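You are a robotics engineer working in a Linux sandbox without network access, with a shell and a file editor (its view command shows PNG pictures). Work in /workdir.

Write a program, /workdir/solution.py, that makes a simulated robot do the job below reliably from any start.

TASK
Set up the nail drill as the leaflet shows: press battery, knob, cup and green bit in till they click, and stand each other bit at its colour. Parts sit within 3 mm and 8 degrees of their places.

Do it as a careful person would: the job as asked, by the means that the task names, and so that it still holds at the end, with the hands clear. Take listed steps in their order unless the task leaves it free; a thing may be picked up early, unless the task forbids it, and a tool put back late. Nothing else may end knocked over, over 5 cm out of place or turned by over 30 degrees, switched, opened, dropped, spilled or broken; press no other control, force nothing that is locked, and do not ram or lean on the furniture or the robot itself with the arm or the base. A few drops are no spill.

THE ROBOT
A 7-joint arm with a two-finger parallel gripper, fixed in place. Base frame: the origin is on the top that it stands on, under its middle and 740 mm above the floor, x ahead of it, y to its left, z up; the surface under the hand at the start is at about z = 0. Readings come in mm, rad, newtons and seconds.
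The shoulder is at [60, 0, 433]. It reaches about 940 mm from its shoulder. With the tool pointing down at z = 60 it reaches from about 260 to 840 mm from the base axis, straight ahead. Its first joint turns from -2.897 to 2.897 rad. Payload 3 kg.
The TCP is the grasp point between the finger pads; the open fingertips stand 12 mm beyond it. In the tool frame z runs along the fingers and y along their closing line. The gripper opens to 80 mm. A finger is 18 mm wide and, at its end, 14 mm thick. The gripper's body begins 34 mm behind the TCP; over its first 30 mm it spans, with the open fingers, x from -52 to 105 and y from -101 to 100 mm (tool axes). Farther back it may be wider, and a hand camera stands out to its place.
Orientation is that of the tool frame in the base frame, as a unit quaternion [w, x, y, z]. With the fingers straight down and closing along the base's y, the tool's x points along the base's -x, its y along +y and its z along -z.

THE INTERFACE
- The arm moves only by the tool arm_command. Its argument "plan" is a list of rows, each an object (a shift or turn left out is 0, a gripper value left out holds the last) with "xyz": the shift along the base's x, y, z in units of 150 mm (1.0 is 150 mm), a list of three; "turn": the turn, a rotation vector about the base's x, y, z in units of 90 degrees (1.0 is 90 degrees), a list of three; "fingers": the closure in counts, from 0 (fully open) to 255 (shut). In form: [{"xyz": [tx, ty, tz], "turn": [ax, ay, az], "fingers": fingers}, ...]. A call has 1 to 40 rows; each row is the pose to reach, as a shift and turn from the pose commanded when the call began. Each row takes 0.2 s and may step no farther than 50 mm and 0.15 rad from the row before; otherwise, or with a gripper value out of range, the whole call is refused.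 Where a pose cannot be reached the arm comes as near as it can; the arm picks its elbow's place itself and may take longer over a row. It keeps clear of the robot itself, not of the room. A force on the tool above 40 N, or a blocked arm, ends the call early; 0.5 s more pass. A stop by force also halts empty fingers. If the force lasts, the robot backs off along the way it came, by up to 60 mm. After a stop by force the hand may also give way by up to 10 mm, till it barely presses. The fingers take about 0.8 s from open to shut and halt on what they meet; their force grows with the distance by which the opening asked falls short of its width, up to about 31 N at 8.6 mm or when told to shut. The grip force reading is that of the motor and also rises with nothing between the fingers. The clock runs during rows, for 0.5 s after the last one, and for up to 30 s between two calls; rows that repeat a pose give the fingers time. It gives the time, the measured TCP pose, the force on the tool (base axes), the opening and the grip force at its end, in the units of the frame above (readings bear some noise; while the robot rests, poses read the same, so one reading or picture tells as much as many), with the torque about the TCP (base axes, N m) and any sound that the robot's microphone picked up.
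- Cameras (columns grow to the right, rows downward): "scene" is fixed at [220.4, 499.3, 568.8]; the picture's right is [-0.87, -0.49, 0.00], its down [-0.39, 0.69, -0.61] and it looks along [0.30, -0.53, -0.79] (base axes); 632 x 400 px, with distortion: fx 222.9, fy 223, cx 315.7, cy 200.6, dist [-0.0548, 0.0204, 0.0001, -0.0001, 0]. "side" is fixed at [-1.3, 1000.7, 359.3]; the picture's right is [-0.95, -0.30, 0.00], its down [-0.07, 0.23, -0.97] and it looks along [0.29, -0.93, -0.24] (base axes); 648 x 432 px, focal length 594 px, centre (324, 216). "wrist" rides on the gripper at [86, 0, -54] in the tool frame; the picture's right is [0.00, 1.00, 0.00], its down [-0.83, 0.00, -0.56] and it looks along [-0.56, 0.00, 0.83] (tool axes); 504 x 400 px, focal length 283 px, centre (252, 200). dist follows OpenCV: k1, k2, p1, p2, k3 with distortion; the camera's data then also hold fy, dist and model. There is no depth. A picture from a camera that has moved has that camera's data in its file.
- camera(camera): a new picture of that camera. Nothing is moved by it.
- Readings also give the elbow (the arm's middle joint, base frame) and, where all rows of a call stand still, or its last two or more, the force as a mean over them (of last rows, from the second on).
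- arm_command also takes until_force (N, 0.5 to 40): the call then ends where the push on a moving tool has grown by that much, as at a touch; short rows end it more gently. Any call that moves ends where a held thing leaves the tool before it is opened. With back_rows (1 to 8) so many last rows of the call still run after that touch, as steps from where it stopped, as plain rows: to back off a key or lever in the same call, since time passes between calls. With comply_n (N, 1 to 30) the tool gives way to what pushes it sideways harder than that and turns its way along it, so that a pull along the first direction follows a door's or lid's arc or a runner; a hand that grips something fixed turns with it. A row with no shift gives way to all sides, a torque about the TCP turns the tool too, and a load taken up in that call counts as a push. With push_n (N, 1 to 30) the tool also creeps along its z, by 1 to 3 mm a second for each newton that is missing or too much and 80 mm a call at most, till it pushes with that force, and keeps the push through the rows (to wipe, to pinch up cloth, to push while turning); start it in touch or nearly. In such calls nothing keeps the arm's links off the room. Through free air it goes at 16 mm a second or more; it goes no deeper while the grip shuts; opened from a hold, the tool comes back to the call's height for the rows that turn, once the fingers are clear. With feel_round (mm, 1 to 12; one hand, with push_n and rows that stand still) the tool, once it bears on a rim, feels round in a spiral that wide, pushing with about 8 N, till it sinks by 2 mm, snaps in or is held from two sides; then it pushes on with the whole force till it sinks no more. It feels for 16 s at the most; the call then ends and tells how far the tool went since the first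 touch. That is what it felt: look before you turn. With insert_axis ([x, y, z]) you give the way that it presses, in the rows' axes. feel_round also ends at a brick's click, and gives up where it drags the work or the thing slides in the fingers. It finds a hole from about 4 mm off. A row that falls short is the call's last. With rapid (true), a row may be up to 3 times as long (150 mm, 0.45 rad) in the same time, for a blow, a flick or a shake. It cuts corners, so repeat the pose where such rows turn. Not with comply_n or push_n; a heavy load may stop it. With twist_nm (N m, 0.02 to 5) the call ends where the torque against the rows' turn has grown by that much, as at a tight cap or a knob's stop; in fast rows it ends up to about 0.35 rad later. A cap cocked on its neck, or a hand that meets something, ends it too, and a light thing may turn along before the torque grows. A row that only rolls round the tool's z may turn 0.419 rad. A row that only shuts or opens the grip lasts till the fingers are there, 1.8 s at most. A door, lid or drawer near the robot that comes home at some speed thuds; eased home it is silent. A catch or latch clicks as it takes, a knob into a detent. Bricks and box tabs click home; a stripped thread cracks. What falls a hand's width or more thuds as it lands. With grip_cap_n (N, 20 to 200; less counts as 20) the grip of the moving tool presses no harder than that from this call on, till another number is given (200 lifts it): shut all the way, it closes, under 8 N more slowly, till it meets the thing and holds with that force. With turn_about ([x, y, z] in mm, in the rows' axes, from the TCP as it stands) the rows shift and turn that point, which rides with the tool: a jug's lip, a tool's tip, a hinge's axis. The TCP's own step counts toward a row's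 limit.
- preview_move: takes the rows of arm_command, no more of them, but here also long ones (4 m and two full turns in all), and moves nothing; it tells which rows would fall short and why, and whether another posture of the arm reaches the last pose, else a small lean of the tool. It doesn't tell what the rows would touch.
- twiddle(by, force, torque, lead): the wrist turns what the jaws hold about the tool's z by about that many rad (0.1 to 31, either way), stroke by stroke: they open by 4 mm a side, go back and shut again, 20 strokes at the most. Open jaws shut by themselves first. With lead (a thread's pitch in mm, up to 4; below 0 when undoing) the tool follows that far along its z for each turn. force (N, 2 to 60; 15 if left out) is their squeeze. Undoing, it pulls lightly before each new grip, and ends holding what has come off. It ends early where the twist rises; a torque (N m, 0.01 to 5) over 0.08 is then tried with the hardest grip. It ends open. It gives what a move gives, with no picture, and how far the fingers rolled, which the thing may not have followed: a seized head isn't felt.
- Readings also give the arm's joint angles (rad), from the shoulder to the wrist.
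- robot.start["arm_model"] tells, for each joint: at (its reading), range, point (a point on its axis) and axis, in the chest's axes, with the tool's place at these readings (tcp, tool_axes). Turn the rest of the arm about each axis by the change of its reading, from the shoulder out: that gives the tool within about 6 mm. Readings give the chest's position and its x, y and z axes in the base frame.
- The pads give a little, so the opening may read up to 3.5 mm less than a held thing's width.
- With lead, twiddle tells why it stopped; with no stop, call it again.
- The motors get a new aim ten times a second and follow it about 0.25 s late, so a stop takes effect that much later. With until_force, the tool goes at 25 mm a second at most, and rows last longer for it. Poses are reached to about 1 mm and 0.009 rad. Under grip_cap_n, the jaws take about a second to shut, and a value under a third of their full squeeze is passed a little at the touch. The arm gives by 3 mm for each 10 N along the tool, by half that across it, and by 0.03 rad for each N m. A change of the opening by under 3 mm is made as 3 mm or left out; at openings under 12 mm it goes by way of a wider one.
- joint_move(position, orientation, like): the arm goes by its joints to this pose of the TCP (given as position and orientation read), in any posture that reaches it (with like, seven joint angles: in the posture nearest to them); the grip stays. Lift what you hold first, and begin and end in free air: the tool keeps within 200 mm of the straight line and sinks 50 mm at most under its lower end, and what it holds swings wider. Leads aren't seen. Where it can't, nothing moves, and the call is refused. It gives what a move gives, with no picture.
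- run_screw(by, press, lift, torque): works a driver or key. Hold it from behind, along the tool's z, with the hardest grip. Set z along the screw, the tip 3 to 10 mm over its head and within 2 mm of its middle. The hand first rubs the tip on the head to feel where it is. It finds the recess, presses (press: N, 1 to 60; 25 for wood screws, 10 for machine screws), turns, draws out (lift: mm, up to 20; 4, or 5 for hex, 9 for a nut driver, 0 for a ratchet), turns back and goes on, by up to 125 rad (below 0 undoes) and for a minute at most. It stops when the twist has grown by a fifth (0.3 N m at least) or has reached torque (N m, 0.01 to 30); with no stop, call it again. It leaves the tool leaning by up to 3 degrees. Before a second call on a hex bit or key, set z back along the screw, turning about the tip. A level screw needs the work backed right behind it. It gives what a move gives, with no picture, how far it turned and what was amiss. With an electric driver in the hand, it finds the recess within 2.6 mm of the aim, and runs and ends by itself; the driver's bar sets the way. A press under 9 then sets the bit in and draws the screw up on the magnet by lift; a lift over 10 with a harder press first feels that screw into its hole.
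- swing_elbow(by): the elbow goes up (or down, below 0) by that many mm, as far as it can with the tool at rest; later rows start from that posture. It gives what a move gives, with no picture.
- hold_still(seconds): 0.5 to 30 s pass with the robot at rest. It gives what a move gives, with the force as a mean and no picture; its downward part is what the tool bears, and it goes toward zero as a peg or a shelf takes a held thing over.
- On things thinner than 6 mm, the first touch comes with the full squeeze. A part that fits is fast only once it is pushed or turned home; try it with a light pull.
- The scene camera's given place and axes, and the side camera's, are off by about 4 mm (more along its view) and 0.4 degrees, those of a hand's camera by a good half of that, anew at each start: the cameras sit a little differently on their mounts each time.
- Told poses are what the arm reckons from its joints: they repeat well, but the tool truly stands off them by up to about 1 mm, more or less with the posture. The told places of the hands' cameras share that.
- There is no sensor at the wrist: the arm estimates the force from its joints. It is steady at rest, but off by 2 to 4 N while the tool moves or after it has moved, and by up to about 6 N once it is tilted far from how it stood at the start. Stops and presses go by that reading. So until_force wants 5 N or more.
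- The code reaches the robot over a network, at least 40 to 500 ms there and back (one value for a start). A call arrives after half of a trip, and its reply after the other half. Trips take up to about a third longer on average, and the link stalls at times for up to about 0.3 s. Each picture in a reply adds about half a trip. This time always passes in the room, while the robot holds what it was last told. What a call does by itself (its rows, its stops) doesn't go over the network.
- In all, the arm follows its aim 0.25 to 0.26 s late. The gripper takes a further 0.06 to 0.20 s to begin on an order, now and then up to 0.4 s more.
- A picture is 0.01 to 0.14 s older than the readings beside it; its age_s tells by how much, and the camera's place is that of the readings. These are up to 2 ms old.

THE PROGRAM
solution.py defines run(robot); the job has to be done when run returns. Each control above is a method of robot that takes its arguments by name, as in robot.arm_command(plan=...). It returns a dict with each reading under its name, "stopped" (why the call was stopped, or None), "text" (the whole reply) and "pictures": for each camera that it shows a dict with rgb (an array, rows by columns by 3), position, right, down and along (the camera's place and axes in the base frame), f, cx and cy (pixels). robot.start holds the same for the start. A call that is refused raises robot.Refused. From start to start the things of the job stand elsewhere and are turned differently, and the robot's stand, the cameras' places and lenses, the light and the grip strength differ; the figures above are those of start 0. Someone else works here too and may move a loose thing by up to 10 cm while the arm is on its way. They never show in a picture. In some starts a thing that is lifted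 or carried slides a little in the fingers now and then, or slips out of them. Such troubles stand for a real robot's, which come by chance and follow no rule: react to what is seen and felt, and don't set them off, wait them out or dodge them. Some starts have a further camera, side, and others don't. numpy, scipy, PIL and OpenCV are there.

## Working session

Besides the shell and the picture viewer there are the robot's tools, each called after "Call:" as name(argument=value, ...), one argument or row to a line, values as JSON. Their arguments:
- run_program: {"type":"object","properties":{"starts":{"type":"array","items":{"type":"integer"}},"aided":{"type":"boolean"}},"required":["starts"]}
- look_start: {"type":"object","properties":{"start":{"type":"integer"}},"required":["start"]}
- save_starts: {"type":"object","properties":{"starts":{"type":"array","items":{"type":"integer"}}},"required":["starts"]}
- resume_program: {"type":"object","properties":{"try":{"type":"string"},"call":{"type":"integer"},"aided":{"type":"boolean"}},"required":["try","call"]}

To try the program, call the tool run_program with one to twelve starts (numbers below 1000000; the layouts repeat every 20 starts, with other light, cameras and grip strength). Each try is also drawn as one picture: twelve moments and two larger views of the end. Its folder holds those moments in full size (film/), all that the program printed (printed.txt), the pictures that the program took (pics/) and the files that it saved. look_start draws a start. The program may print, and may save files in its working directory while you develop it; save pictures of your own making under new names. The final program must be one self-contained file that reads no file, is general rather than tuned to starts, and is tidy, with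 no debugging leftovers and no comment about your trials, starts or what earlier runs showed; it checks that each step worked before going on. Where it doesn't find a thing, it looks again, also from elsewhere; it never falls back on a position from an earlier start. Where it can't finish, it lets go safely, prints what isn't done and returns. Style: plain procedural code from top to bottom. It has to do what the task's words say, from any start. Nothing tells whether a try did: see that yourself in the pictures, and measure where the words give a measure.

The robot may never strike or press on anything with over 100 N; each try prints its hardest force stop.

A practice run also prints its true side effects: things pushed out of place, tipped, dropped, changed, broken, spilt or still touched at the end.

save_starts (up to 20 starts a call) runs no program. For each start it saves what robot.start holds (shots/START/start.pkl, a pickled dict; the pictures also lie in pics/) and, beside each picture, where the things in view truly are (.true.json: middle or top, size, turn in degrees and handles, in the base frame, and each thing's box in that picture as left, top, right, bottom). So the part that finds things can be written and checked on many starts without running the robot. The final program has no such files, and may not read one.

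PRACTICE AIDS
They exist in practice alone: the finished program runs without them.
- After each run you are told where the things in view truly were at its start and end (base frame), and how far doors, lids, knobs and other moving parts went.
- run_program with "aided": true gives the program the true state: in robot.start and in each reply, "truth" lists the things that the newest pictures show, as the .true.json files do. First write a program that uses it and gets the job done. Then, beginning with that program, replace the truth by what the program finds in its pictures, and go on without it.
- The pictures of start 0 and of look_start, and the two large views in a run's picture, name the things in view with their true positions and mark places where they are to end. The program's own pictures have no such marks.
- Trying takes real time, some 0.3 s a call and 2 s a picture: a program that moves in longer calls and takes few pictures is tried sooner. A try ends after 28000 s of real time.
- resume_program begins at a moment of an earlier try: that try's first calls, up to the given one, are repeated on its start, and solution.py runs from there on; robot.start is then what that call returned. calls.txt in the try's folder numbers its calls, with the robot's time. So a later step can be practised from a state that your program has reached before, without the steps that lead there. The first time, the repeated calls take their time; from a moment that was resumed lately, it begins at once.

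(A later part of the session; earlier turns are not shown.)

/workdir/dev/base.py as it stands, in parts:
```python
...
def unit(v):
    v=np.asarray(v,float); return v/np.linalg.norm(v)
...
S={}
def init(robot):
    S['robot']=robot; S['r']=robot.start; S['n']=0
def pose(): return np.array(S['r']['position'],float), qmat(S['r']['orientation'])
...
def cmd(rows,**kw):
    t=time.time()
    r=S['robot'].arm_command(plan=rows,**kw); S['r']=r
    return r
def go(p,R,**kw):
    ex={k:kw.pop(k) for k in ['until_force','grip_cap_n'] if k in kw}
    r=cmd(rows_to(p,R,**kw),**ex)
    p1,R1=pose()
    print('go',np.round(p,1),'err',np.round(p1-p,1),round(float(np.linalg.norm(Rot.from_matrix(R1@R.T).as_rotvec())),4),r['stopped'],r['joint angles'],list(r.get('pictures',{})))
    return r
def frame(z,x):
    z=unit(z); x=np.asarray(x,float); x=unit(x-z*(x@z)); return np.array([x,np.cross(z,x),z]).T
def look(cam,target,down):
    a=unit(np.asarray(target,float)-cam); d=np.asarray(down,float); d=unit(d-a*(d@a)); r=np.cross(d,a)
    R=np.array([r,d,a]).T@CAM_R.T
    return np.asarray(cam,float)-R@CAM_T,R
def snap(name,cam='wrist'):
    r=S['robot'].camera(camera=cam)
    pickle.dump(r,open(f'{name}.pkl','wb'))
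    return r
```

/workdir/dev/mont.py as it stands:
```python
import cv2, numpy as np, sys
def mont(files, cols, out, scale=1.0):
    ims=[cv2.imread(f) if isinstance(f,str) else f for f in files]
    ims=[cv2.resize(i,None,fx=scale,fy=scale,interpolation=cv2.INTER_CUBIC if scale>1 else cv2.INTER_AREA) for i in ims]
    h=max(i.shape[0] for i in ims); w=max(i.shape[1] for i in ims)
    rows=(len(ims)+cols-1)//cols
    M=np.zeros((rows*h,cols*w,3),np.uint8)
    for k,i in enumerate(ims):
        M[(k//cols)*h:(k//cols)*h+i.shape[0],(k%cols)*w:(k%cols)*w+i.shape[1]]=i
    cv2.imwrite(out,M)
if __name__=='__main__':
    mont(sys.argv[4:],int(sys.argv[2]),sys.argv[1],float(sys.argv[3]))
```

Call:
run_program(
  starts=[0],
  aided=true,
)

```text
start 0: the program ran to its end; ended at 32 s after 30 calls; force stops 0; side effects: none; picture: runs/003_start0/film.png
truly, at the start (base frame, mm): nail drill dock middle [327.0, 165.0, 26.0], turned 162.0 degrees; drill handpiece middle [303.0, 368.0, 59.0], turned 82.0 degrees; polishing bit middle [310.0, -129.0, 28.0], turned 100.0 degrees; polishing bit middle [178.0, -70.0, 29.0], turned 100.0 degrees; polishing bit middle [334.0, -42.0, 29.0], turned 100.0 degrees; polishing bit middle [257.0, -56.0, 27.0], turned 100.0 degrees; drill battery pack middle [194.0, 454.0, 49.0], turned -78.0 degrees; speed knob middle [209.0, 377.0, 29.0], turned 82.0 degrees; handpiece cup middle [485.0, 463.0, 15.0], turned 63.0 degrees; polishing bit middle [226.0, -143.0, 30.0], turned 100.0 degrees; nail drill leaflet middle [554.0, 199.0, 133.0], turned -90.0 degrees; nail drill parts board middle [263.0, -95.0, 10.0], turned -80.0 degrees
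truly, at the end (base frame, mm): nail drill dock middle [327.0, 165.0, 26.0], turned 162.0 degrees; drill handpiece middle [303.0, 368.0, 59.0], turned 82.0 degrees; polishing bit middle [310.0, -129.0, 28.0], turned 100.0 degrees; polishing bit middle [178.0, -70.0, 29.0], turned 100.0 degrees; polishing bit middle [334.0, -42.0, 29.0], turned 100.0 degrees; polishing bit middle [257.0, -56.0, 27.0], turned 100.0 degrees; drill battery pack middle [194.0, 454.0, 49.0], turned -78.0 degrees; speed knob middle [209.0, 377.0, 29.0], turned 82.0 degrees; handpiece cup middle [485.0, 463.0, 15.0], turned 63.0 degrees; polishing bit middle [226.0, -143.0, 30.0], turned 100.0 degrees; nail drill parts board middle [263.0, -95.0, 10.0], turned -80.0 degrees
.618, -4.712]
chest position: [-0.1, 0.1, 433.1]
chest axes: [[1.0, 0.0, 0.0], [0.0, 1.0, 0.0], [0.0, 0.0, 1.0]]
dict_keys(['stopped', 'text', 'time_s', 'position', 'orientation', 'force', 'torque', 'finger_gap', 'finger_force', 'joint angles', 'elbow', "joints allow a turn about the tool's z of", 'chest position', 'chest axes', 'truth', 'pictures'])
go [540.4 320.  299.2] err [0.3 0.2 0.1] 0.0058 None [0.531, 0.232, 0.065, 2.149, -0.08, 0.705, 0.653] []
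go [540.4 200.  299.2] err [ 0.2 -0.1  0.7] 0.0062 None [0.4, 0.08, -0.002, 2.363, -0.045, 0.625, 0.431] []
go [540.4  80.  299.2] err [-0.4  0.4 -0.6] 0.0063 None [0.272, -0.005, -0.105, 2.48, -0.026, 0.59, 0.194] []
go [485.4 320.  219.2] err [ 0.2 -0.8  0.4] 0.0043 None [0.611, 0.288, 0.033, 2.33, -0.112, 0.466, 0.742] []
go [485.4 200.  219.2] err [-0.1  0.9 -0.2] 0.0062 None [0.459, 0.157, -0.017, 2.545, -0.093, 0.372, 0.524] []
go [485.4  80.  219.2] err [-0.4 -0.8 -0. ] 0.0043 None [0.281, 0.073, -0.093, 2.672, -0.01, 0.323, 0.197] []
taken
dict_keys(['stopped', 'text', 'taken', 'truth', 'pictures'])
go [400 100 340] err [-0.3  1.3  0.2] 0.0075 None [0.321, -0.466, -0.033, 2.798, -0.028, 0.81, 0.316] []
go [356.4 179.8 300. ] err [ 1.5 -1.4 -0.1] 0.0071 None [0.49, -0.098, 0.033, 2.51, 0.037, 1.227, 0.033] []
go [356.4 179.8 121.6] err [-0.5  0.4  0. ] 0.0046 None [0.524, 0.375, 0.012, 2.513, 0.038, 0.752, 0.033] []
go [356.4 179.8 300. ] err [-0.5 -0.2  0.8] 0.0086 None [0.508, -0.108, 0.024, 2.52, 0.031, 1.218, 0.045] []
go [349.2 176.2 300. ] err [ 0.4 -0.3 -0.6] 0.0067 None [0.506, -0.117, 0.023, 2.534, 0.037, 1.225, 0.038] []
go [349.2 176.2 201.6] err [0.4 0.3 0. ] 0.0058 None [0.504, 0.12, 0.031, 2.576, 0.03, 0.939, 0.047] []
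go [349.2 176.2 300. ] err [-0.4 -0.5  0. ] 0.0059 None [0.494, -0.127, 0.037, 2.543, 0.038, 1.216, 0.038] []
go [261.4 428.7 300. ] err [-0.3  1.2  0.1] 0.0084 None [0.791, 0.257, 0.342, 2.063, -0.031, 1.337, 0.129] []
go [261.4 428.7 211.6] err [ 0.7 -0.9  0.5] 0.0018 None [0.84, 0.408, 0.283, 2.103, -0.068, 1.143, 0.15] []
go [261.4 428.7 300. ] err [-0.5  0.2  0.1] 0.0071 None [0.819, 0.244, 0.311, 2.075, -0.021, 1.321, 0.127] []
go [ 285.5 -103.1  300. ] err [-1.   0.  -0.6] 0.0072 None [-0.047, -0.426, -0.386, 2.813, -0.168, 1.241, 0.086] []
go [ 285.5 -103.1  191.6] err [1.4 0.1 0.4] 0.0057 None [0.003, -0.047, -0.422, 2.854, -0.066, 0.833, -0.01] []
go [ 285.5 -103.1  300. ] err [-0.4 -0.2 -0.6] 0.0111 None [-0.052, -0.436, -0.379, 2.82, -0.173, 1.229, 0.082] []
```

```bash
cd /workdir; ls -R runs/003_start0 | head -70; cat runs/003_start0/printed.txt | cut -c1-900 | head -40; cat runs/003_start0/calls.txt | cut -c1-200| head
```

```text
runs/003_start0:
b1.pkl
b2.pkl
calls.txt
dock.pkl
dock2.pkl
film
film.png
leaf0.pkl
leaf1.pkl
leaf2.pkl
leaf3.pkl
leaf4.pkl
leaf5.pkl
pics
printed.txt
solution.py

runs/003_start0/film:
00_0s.png
01_7s.png
02_7s.png
03_13s.png
04_13s.png
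05_18s.png
06_18s.png
07_24s.png
08_24s.png
09_30s.png
10_30s.png
11_32s.png

runs/003_start0/pics:
000_scene.json
000_scene.png
000_side.json
000_side.png
000_wrist.json
000_wrist.png
003_wrist.json
003_wrist.png
005_wrist.json
005_wrist.png
008_wrist.json
008_wrist.png
010_wrist.json
010_wrist.png
012_wrist.json
012_wrist.png
015_wrist.json
015_wrist.png
020_wrist.json
020_wrist.png
024_wrist.json
024_wrist.png
029_wrist.json
029_wrist.png
034_wrist.json
034_wrist.png
[{'name': 'nail drill dock', 'centre': [327.0, 165.0, 26.0], 'size': [170.0, 110.0, 51.0], 'yaw': 162.0, 'tilt': 0, 'foot_top_z': [0.0, 51.0]}, {'name': 'drill handpiece', 'centre': [303.0, 368.0, 59.0], 'size': [20.0, 20.0, 110.0], 'yaw': 82.0, 'tilt': 0, 'foot_top_z': [4.0, 114.0]}, {'name': 'polishing bit', 'centre': [310.0, -129.0, 28.0], 'size': [10.0, 10.0, 46.0], 'yaw': 100.0, 'tilt': 3, 'foot_top_z': [5.0, 51.0]}, {'name': 'polishing bit', 'centre': [178.0, -70.0, 29.0], 'size': [12.0, 12.0, 48.0], 'yaw': 100.0, 'tilt': 0, 'foot_top_z': [5.0, 53.0]}, {'name': 'polishing bit', 'centre': [334.0, -42.0, 29.0], 'size': [10.0, 10.0, 47.0], 'yaw': 100.0, 'tilt': 3, 'foot_top_z': [5.0, 52.0]}, {'name': 'polishing bit', 'centre': [257.0, -56.0, 27.0], 'size': [13.0, 13.0, 44.0], 'yaw': 100.0, 'tilt': 0, 'foot_top_z': [5.0, 49.0]}, {'name': 'drill battery pack', 'centre': [194.0, 454.0, 4
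['Refused', 'start']
go [400 100 340] err [-0.2 -0.3 -0.5] 0.0057 None [0.386, -0.469, -0.108, 2.801, -0.073, 0.808, 0.34] []
time_s: 1.6
position: [399.8, 99.7, 339.5]
orientation: [0.002, 0.0, 1.0, -0.002]
force: [-0.3, -2.0, -0.4]
torque: [0.51, 0.25, 0.25]
finger_gap: 80.1
finger_force: 0.0
joint angles: [0.386, -0.469, -0.108, 2.801, -0.073, 0.808, 0.34]
elbow: [-2.0, -34.9, 752.1]
joints allow a turn about the tool's z of: [2.618, -4.712]
chest position: [-0.1, 0.1, 433.1]
chest axes: [[1.0, 0.0, 0.0], [0.0, 1.0, 0.0], [0.0, 0.0, 1.0]]
dict_keys(['stopped', 'text', 'time_s', 'position', 'orientation', 'force', 'torque', 'finger_gap', 'finger_force', 'joint angles', 'elbow', "joints allow a turn about the tool's z of", 'chest position', 'chest axes', 'truth', 'pictures'])
go [540.4 320.  299.2] err [0.3 0.2 0.1] 0.0058 None [0.531, 0.232, 0.065, 2.149, -0.08, 0.705, 0.653] []
go [540.4 200.  299.2] err [ 0.2 -0.1  0.7] 0.0062 None [0.4, 0.08, -0.002, 2.363, -0.045, 0.625, 0.431] []
go [540.4  80.  299.2] err [-0.4  0.4 -0.6] 0.0063 None [0.272, -0.005, -0.105, 2.48, -0.026, 0.59, 0.194] []
go [485.4 320.  219.2] err [ 0.2 -0.8  0.4] 0.0043 None [0.611, 0.288, 0.033, 2.33, -0.112, 0.466, 0.742] []
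go [485.4 200.  219.2] err [-0.1  0.9 -0.2] 0.0062 None [0.459, 0.157, -0.017, 2.545, -0.093, 0.372, 0.524] []
go [485.4  80.  219.2] err [-0.4 -0.8 -0. ] 0.0043 None [0.281, 0.073, -0.093, 2.672, -0.01, 0.323, 0.197] []
taken
dict_keys(['stopped', 'text', 'taken', 'truth', 'pictures'])
go [400 100 340] err [-0.3  1.3  0.2] 0.0075 None [0.321, -0.466, -0.033, 2.798, -0.028, 0.81, 0.316] []
go [356.4 179.8 300. ] err [ 1.5 -1.4 -0.1] 0.0071 None [0.49, -0.098, 0.033, 2.51, 0.037, 1.227, 0.033] []
go [356.4 179.8 121.6] err [-0.5  0.4  0. ] 0.0046 None [0.524, 0.375, 0.012, 2.513, 0.038, 0.752, 0.033] []
go [356.4 179.8 300. ] err [-0.5 -0.2  0.8] 0.0086 None [0.508, -0.108, 0.024, 2.52, 0.031, 1.218, 0.045] []
go [349.2 176.2 300. ] err [ 0.4 -0.3 -0.6] 0.0067 None [0.506, -0.117, 0.023, 2.534, 0.037, 1.225, 0.038] []
go [349.2 176.2 201.6] err [0.4 0.3 0. ] 0.0058 None [0.504, 0.12, 0.031, 2.576, 0.03, 0.939, 0.047] []
go [349.2 176.2 300. ] err [-0.4 -0.5  0. ] 0.0059 None [0.494, -0.127, 0.037, 2.543, 0.038, 1.216, 0.038] []
go [261.4 428.7 300. ] err [-0.3  1.2  0.1] 0.0084 None [0.791, 0.257, 0.342, 2.063, -0.031, 1.337, 0.129] []
go [261.4 428.7 211.6] err [ 0.7 -0.9  0.5] 0.0018 None [0.84, 0.408, 0.283, 2.103, -0.068, 1.143, 0.15] []
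go [261.4 428.7 300. ] err [-0.5  0.2  0.1] 0.0071 None [0.819, 0.244, 0.311, 2.075, -0.021, 1.321, 0.127] []
go [ 285.5 -103.1  300. ] err [-1.   0.  -0.6] 0.0072 None [-0.047, -0.426, -0.386, 2.813, -0.168, 1.241, 0.086] []
go [ 285.5 -103.1  191.6] err [1.4 0.1 0.4] 0.0057 None [0.003, -0.047, -0.422, 2.854, -0.066, 0.833, -0.01] []
go [ 285.5 -103.1  300. ] err [-0.4 -0.2 -0.6] 0.0111 None [-0.052, -0.436, -0.379, 2.82, -0.173, 1.229, 0.082] []
1 1.6 s arm_command
2 3.5 s arm_command
3 3.6 s camera
4 4.8 s arm_command
5 4.8 s camera
6 6.8 s arm_command
7 6.9 s camera
8 9.4 s arm_command
9 9.5 s camera
10 11.4 s arm_command
```

```bash
cd /workdir; P=runs/003_start0/pics; python3 - <<'E'
import cv2,sys
sys.path.insert(0,'dev')
from mont import mont
P='runs/003_start0/pics/'
mont([cv2.rotate(cv2.imread(P+f'{k:03d}_wrist.png'),cv2.ROTATE_180) for k in [3,5,8,10,12,15]],3,'out/a.png',1.3)
mont([cv2.rotate(cv2.imread(P+f'{k:03d}_wrist.png'),cv2.ROTATE_180) for k in [20,24,29,34]],2,'out/b.png',1.8)
E
```

```text
(no output)
```

View /workdir/out/a.png

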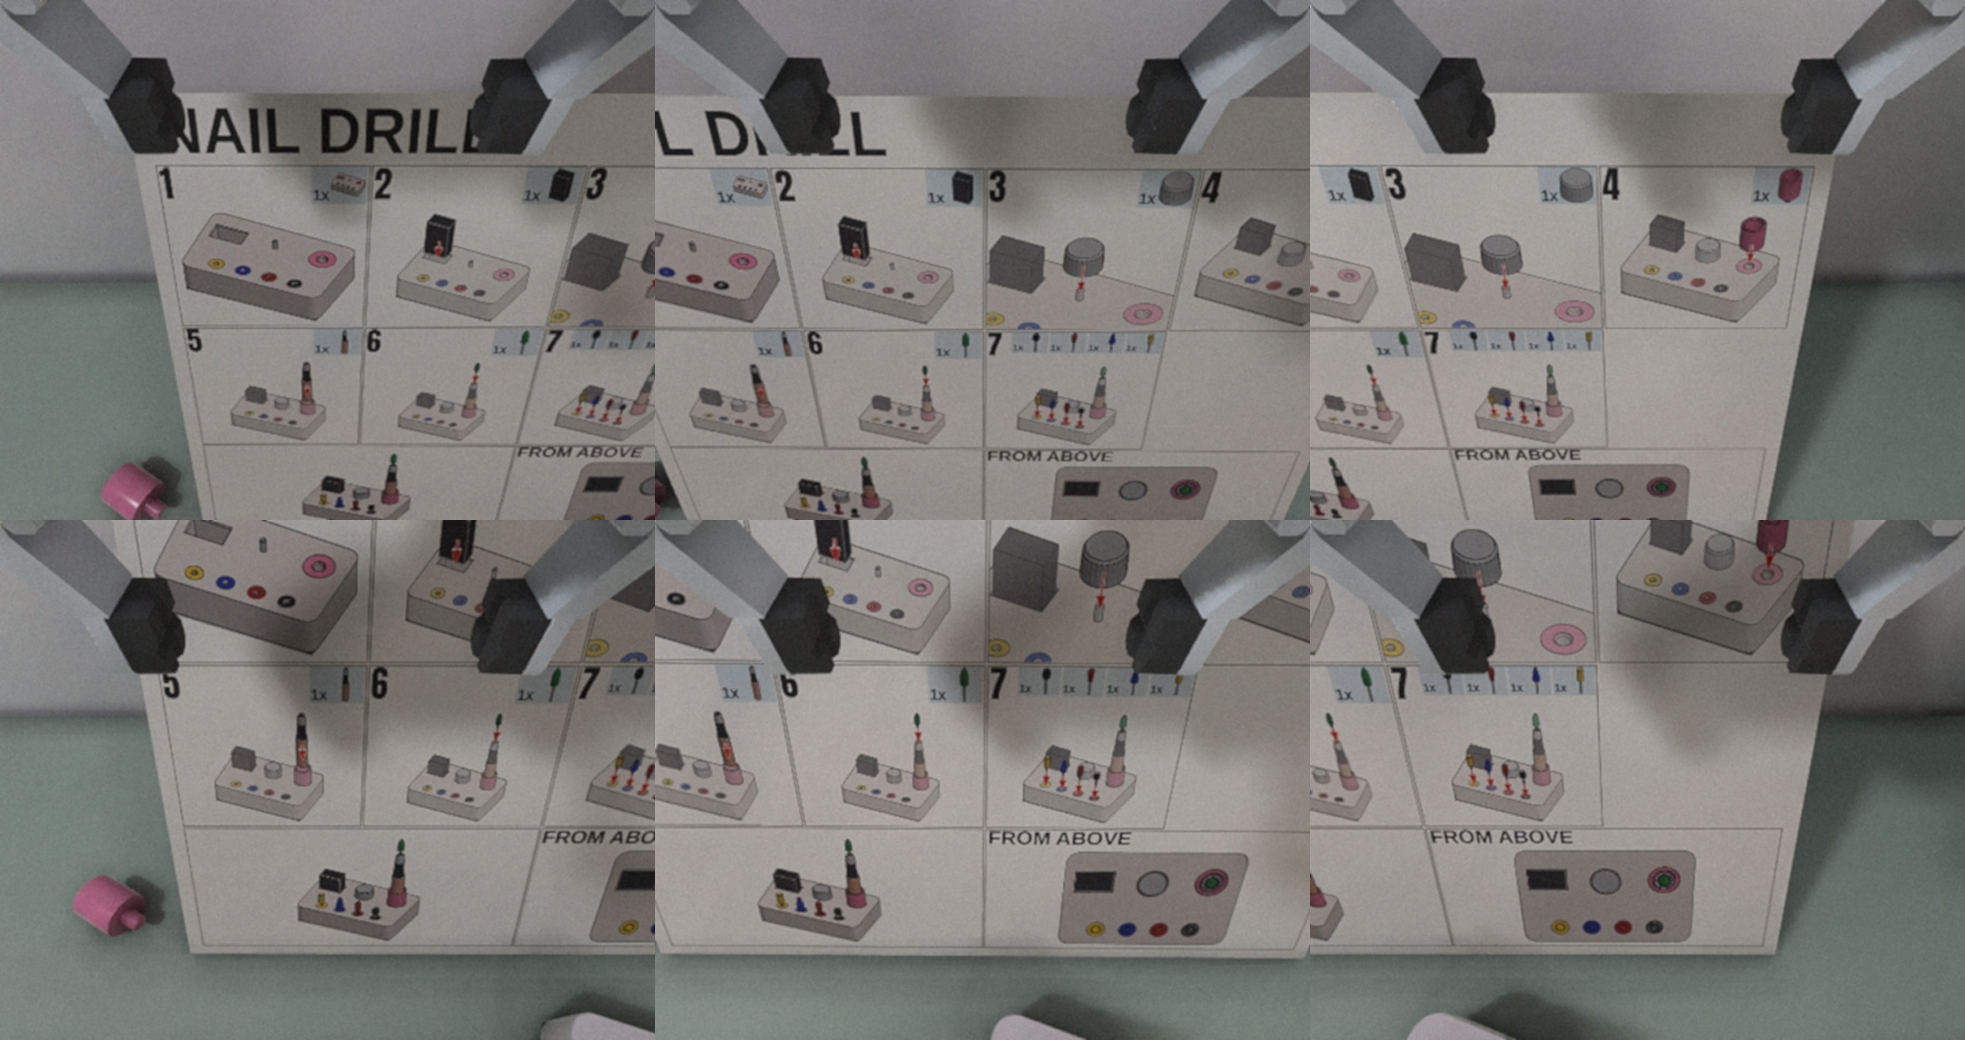

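View /workdir/out/b.png

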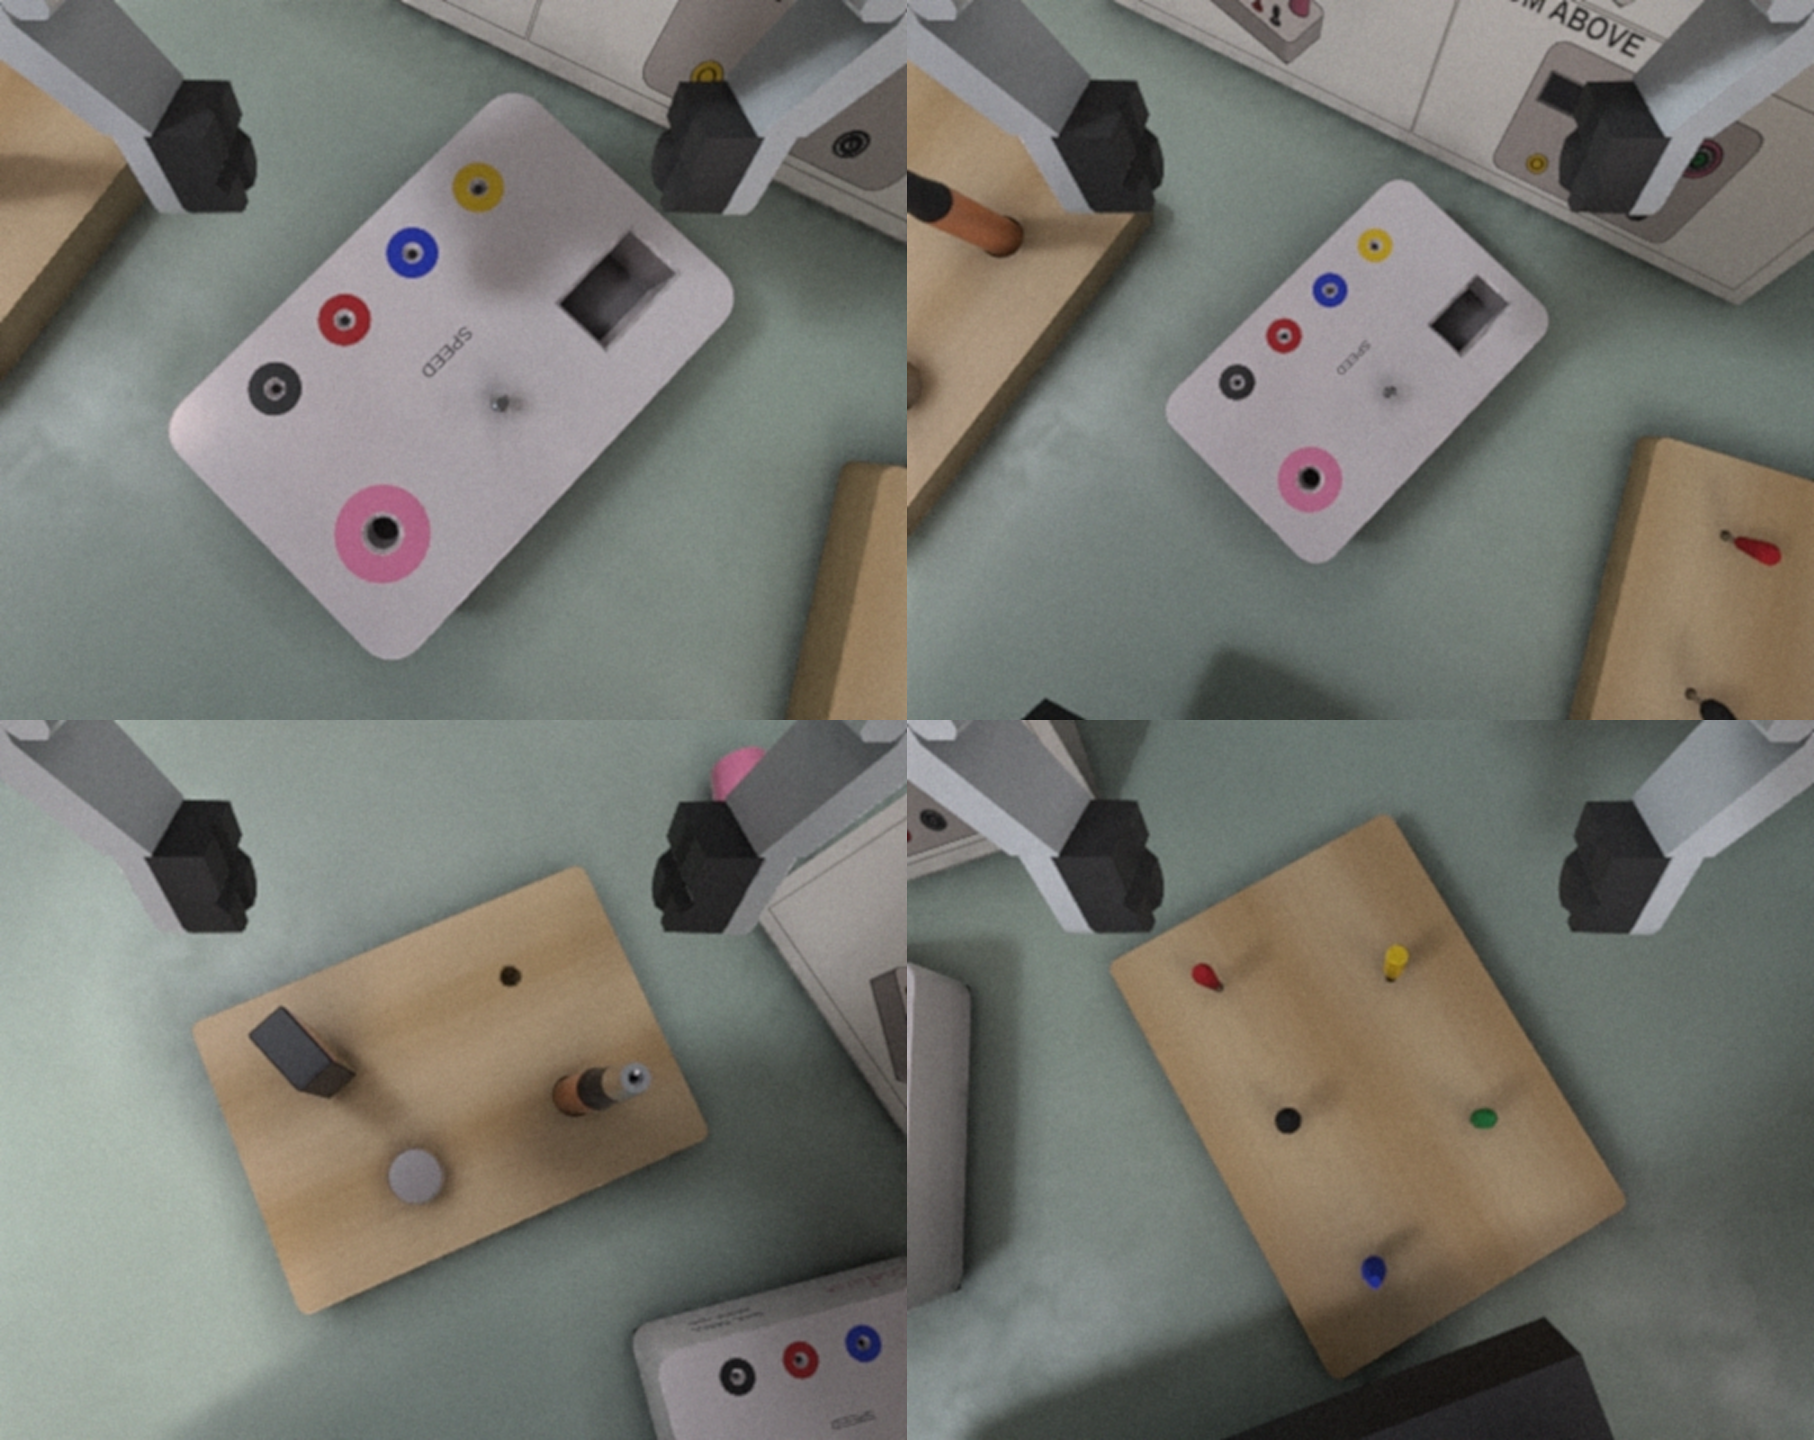

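View /workdir/runs/003_start0/film.png

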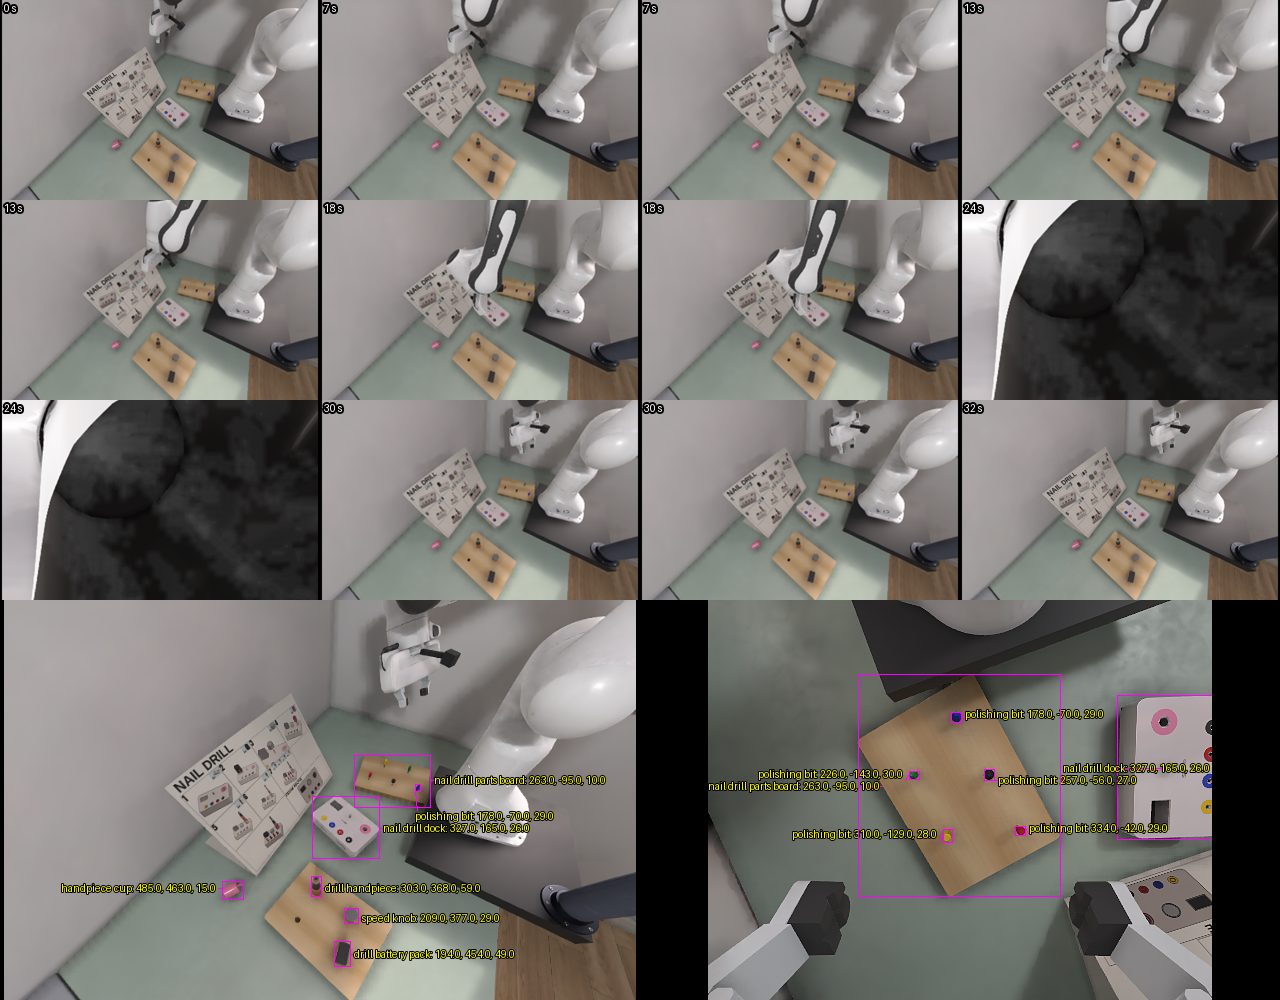

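```bash
cd /workdir; cat dev/base.py > solution.py; cat >> solution.py <<'E'
def run(robot):
    init(robot)
    D=frame([0,0,-1],[-1,0,0])
    go([400,100,340],D)
    c=robot.start['pictures']['side']
    a=np.array(c['along']); h=unit([a[0],a[1],0])
    p=np.array(c['position'])+h*330; p[2]=230
    R=frame([0,0,-1],h)
    go([350,450,300],frame([0,0,-1],[-0.5,-0.8,0]))
    go(p,R); snap('h0','side')
    cmd([{'fingers':255}]); print(S['r']['finger_gap']); snap('h1','side'); snap('h1w')
    R=frame([0,0,-1],np.cross([0,0,-1],h))
    go(p,R); snap('h2','side')
    R=frame([0,0,-1],h)
    p=np.array(c['position'])+h*230; p[2]=300
    go(p,R); cmd([{'fingers':200}]); print(S['r']['finger_gap']);snap('h3','side'); snap('h3w')
    R=frame([0,0,-1],np.cross([0,0,-1],h))
    go(p,R); snap('h4','side')
    cmd([{'fingers':0}])
    go([300,450,300],D)
    k=0
    def view(t,d,az,el):
        nonlocal k
        t=np.array(t,float); u=np.array([np.cos(np.radians(az)),np.sin(np.radians(az)),0])
        a=u*np.cos(np.radians(el))+np.array([0,0,-1])*np.sin(np.radians(el))
        p,R=look(t-a*d,t,u+[0,0,1])
        p0,R0=pose()
        go([p0[0],p0[1],max(p0[2],200)],R0)
        go([p[0],p[1],max(p[2],200)],R)
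        go(p,R); snap(f'v{k:02d}'); k+=1
    view([194,454,50],150,10,40)
    view([194,454,50],150,80,45)
    view([194,454,50],150,170,45)
    view([209,377,30],150,100,45)
    view([303,368,80],175,60,35)
    view([303,368,114],130,60,80)
    view([485,463,15],160,60,50)
    view([327,165,40],150,30,85)
    view([327,165,40],170,0,50)
    view([327,165,40],170,70,50)
    view([327,165,40],170,-60,55)
    view([327,165,40],170,140,60)
    view([322,-85,35],150,0,45)
    view([322,-85,35],150,-70,40)
    view([245,-95,35],160,-100,50)
    view([215,-85,35],200,-170,50)
E
```

```text
(no output)
```

Call:
run_program(
  starts=[0],
)

```text
start 0: the program ran to its end; ended at 92 s after 81 calls; force stops 1, the hardest at 40 N; side effects: none; picture: runs/004_start0/film.png
truly, at the start (base frame, mm): nail drill dock middle [327.0, 165.0, 26.0], turned 162.0 degrees; drill handpiece middle [303.0, 368.0, 59.0], turned 82.0 degrees; polishing bit middle [310.0, -129.0, 28.0], turned 100.0 degrees; polishing bit middle [178.0, -70.0, 29.0], turned 100.0 degrees; polishing bit middle [334.0, -42.0, 29.0], turned 100.0 degrees; polishing bit middle [257.0, -56.0, 27.0], turned 100.0 degrees; drill battery pack middle [194.0, 454.0, 49.0], turned -78.0 degrees; speed knob middle [209.0, 377.0, 29.0], turned 82.0 degrees; handpiece cup middle [485.0, 463.0, 15.0], turned 63.0 degrees; polishing bit middle [226.0, -143.0, 30.0], turned 100.0 degrees; nail drill leaflet middle [554.0, 199.0, 133.0], turned -90.0 degrees; nail drill parts board middle [263.0, -95.0, 10.0], turned -80.0 degrees
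truly, at the end (base frame, mm): nail drill dock middle [327.0, 165.0, 26.0], turned 162.0 degrees; drill handpiece middle [303.0, 368.0, 59.0], turned 82.0 degrees; polishing bit middle [310.0, -129.0, 28.0], turned 100.0 degrees; polishing bit middle [178.0, -70.0, 29.0], turned 100.0 degrees; polishing bit middle [257.0, -56.0, 27.0], turned 100.0 degrees; drill battery pack middle [194.0, 454.0, 49.0], turned -78.0 degrees; speed knob middle [209.0, 377.0, 29.0], turned 82.0 degrees; handpiece cup middle [485.0, 463.0, 15.0], turned 63.0 degrees; polishing bit middle [226.0, -143.0, 30.0], turned 100.0 degrees; nail drill parts board middle [263.0, -95.0, 10.0], turned -80.0 degrees; nail drill leaflet middle [565.0, 199.0, 133.0], turned -92.0 degrees
 -0.182, -0.871, 3.021, -0.876, 0.225, 1.22] []
go [308.8 165.  125.3] err [ 0.1 -0.6 -0.2] 0.008 None [1.08, 0.316, -0.574, 2.981, -0.539, -0.229, 1.077] []
go [308.9 164.4 200. ] err [-1.   0.3  0.3] 0.0045 None [1.292, -0.195, -0.942, 3.018, -0.96, 0.239, 1.29] []
go [320.8 147.9 200. ] err [ 0.6 -0.4  0. ] 0.0078 None [1.429, -0.26, -1.222, 3.021, -0.805, 0.227, -0.227] []
go [320.8 147.9 125.3] err [ 0.6  0.1 60.4] 0.0065 None [1.623, -0.152, -1.37, 3.028, -0.665, 0.113, -0.311] []
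go [321.4 148.  200. ] err [ 0.3 -0.4  0.2] 0.0028 None [1.422, -0.255, -1.21, 3.023, -0.798, 0.223, -0.225] []
go [321.6 174.3 200. ] err [-0.2 -0.3 -0.4] 0.0069 None [1.122, -0.127, -0.625, 2.981, -0.346, 0.279, 1.888] []
go [321.6 174.3 126.5] err [-0.5  0.2  0.7] 0.0072 None [0.852, 0.258, -0.063, 2.883, 0.731, 0.005, 1.1] []
go [321.1 174.5 200. ] err [-0.2 -0.4 -0.5] 0.0039 None [1.211, -0.134, -0.723, 2.976, -0.374, 0.29, 1.894] []
go [329.4 163.  200. ] err [-3.7  6.5 -0.5] 1.5104 None [-0.654, -0.642, 1.583, 2.89, 1.271, 0.635, 2.072] []
go [329.4 163.  127.1] err [-3.8  6.5 72.3] 1.5033 None [-0.656, -0.66, 1.588, 2.889, 1.283, 0.653, 2.073] []
go [325.6 169.5 200. ] err [ 0.   0.  -0.6] 0.0 None [-0.656, -0.66, 1.588, 2.889, 1.283, 0.653, 2.073] []
go [310.6 -85.  200. ] err [9.300e+00 1.572e+02 1.000e-01] 1.4434 None [-0.705, -0.89, 1.576, 3.032, 1.503, 0.791, 0.869] []
go [310.6 -85.  104.2] err [  9.1 153.9  93.1] 1.4087 None [-0.717, -0.939, 1.607, 3.032, 1.545, 0.827, 0.817] []
go [319.7  68.9 200. ] err [ 0.1 -0.1 -2.6] 0.0 None [-0.719, -0.939, 1.607, 3.032, 1.543, 0.827, 0.817] []
go [316.  -68.6 200. ] err [  3.8 137.4  -2.6] 0.288 None [-0.719, -0.939, 1.607, 3.032, 1.543, 0.827, 0.817] []
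go [316.  -68.6 103. ] err [-0.4 -0.4 -0.6] 0.0074 None [-1.365, -1.227, 2.201, 2.894, 2.079, 0.819, 0.101] []
go [315.6 -69.  200. ] err [-0.4  0.4  0.8] 0.0 None [-2.314, -0.147, 2.478, 2.756, 2.463, -0.283, -1.093] []
go [247.  -83.4 200. ] err [ 1.8  0.8 -0.2] 0.0091 None [-2.637, -0.04, 2.447, 2.812, 2.868, -0.304, -1.323] []
go [247.  -83.4 112.6] err [-0.6  0.9 55.8] 0.016 None [-2.876, -0.166, 2.71, 2.803, 2.876, -0.194, -1.297] []
go [246.4 -82.5 200. ] err [-0.5  0.4 -0.7] 0.0082 None [-2.759, -0.028, 2.628, 2.836, 2.759, -0.3, -1.159] []
go [251.9 -78.5 200. ] err [-5.4 -1.7  1.4] 0.7521 None [-2.73, -0.063, 2.564, 2.794, 2.873, -0.342, -0.834] []
go [251.9 -78.5 143.3] err [-6.2 -1.3 48.9] 0.6362 None [-2.833, -0.103, 2.679, 2.789, 2.871, -0.318, -0.7] []
```

```bash
cd /workdir; grep -n -i "force\|^[0-9]" runs/004_start0/printed.txt | head; cat > dev/pk.py <<'E'
import pickle,cv2,numpy as np,sys
sys.path.insert(0,'/workdir/dev')
from mont import mont
def load(f):
    r=pickle.load(open(f,'rb')); return list(r['pictures'].values())[0]
def bgr(p,rot=False):
    i=cv2.cvtColor(np.asarray(p['rgb']),cv2.COLOR_RGB2BGR)
    return cv2.rotate(i,cv2.ROTATE_180) if rot else i
E
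python3 - <<'E'
import sys; sys.path.insert(0,'dev')
from pk import *
P='runs/004_start0/'
mont([bgr(load(P+n+'.pkl')) for n in ['h0','h1','h2','h3','h4','h1w','h3w']],3,'out/a.png',1.0)
mont([bgr(load(P+f'v{k:02d}.pkl'),True) for k in range(16)],4,'out/b.png',1.0)
E
```

```text
4:0.0
7:17.1
30:go [479.1 452.8  92.6] err [ 0.7  3.  33.4] 0.0105 stopped in row 3: the force on the tool passed its limit at 40 N (the readings are from after the stop); the commanded pose is now the measured one [1.045, 0.695, -0.199, 1.979, 0.365, 0.394, -0.487] []
```

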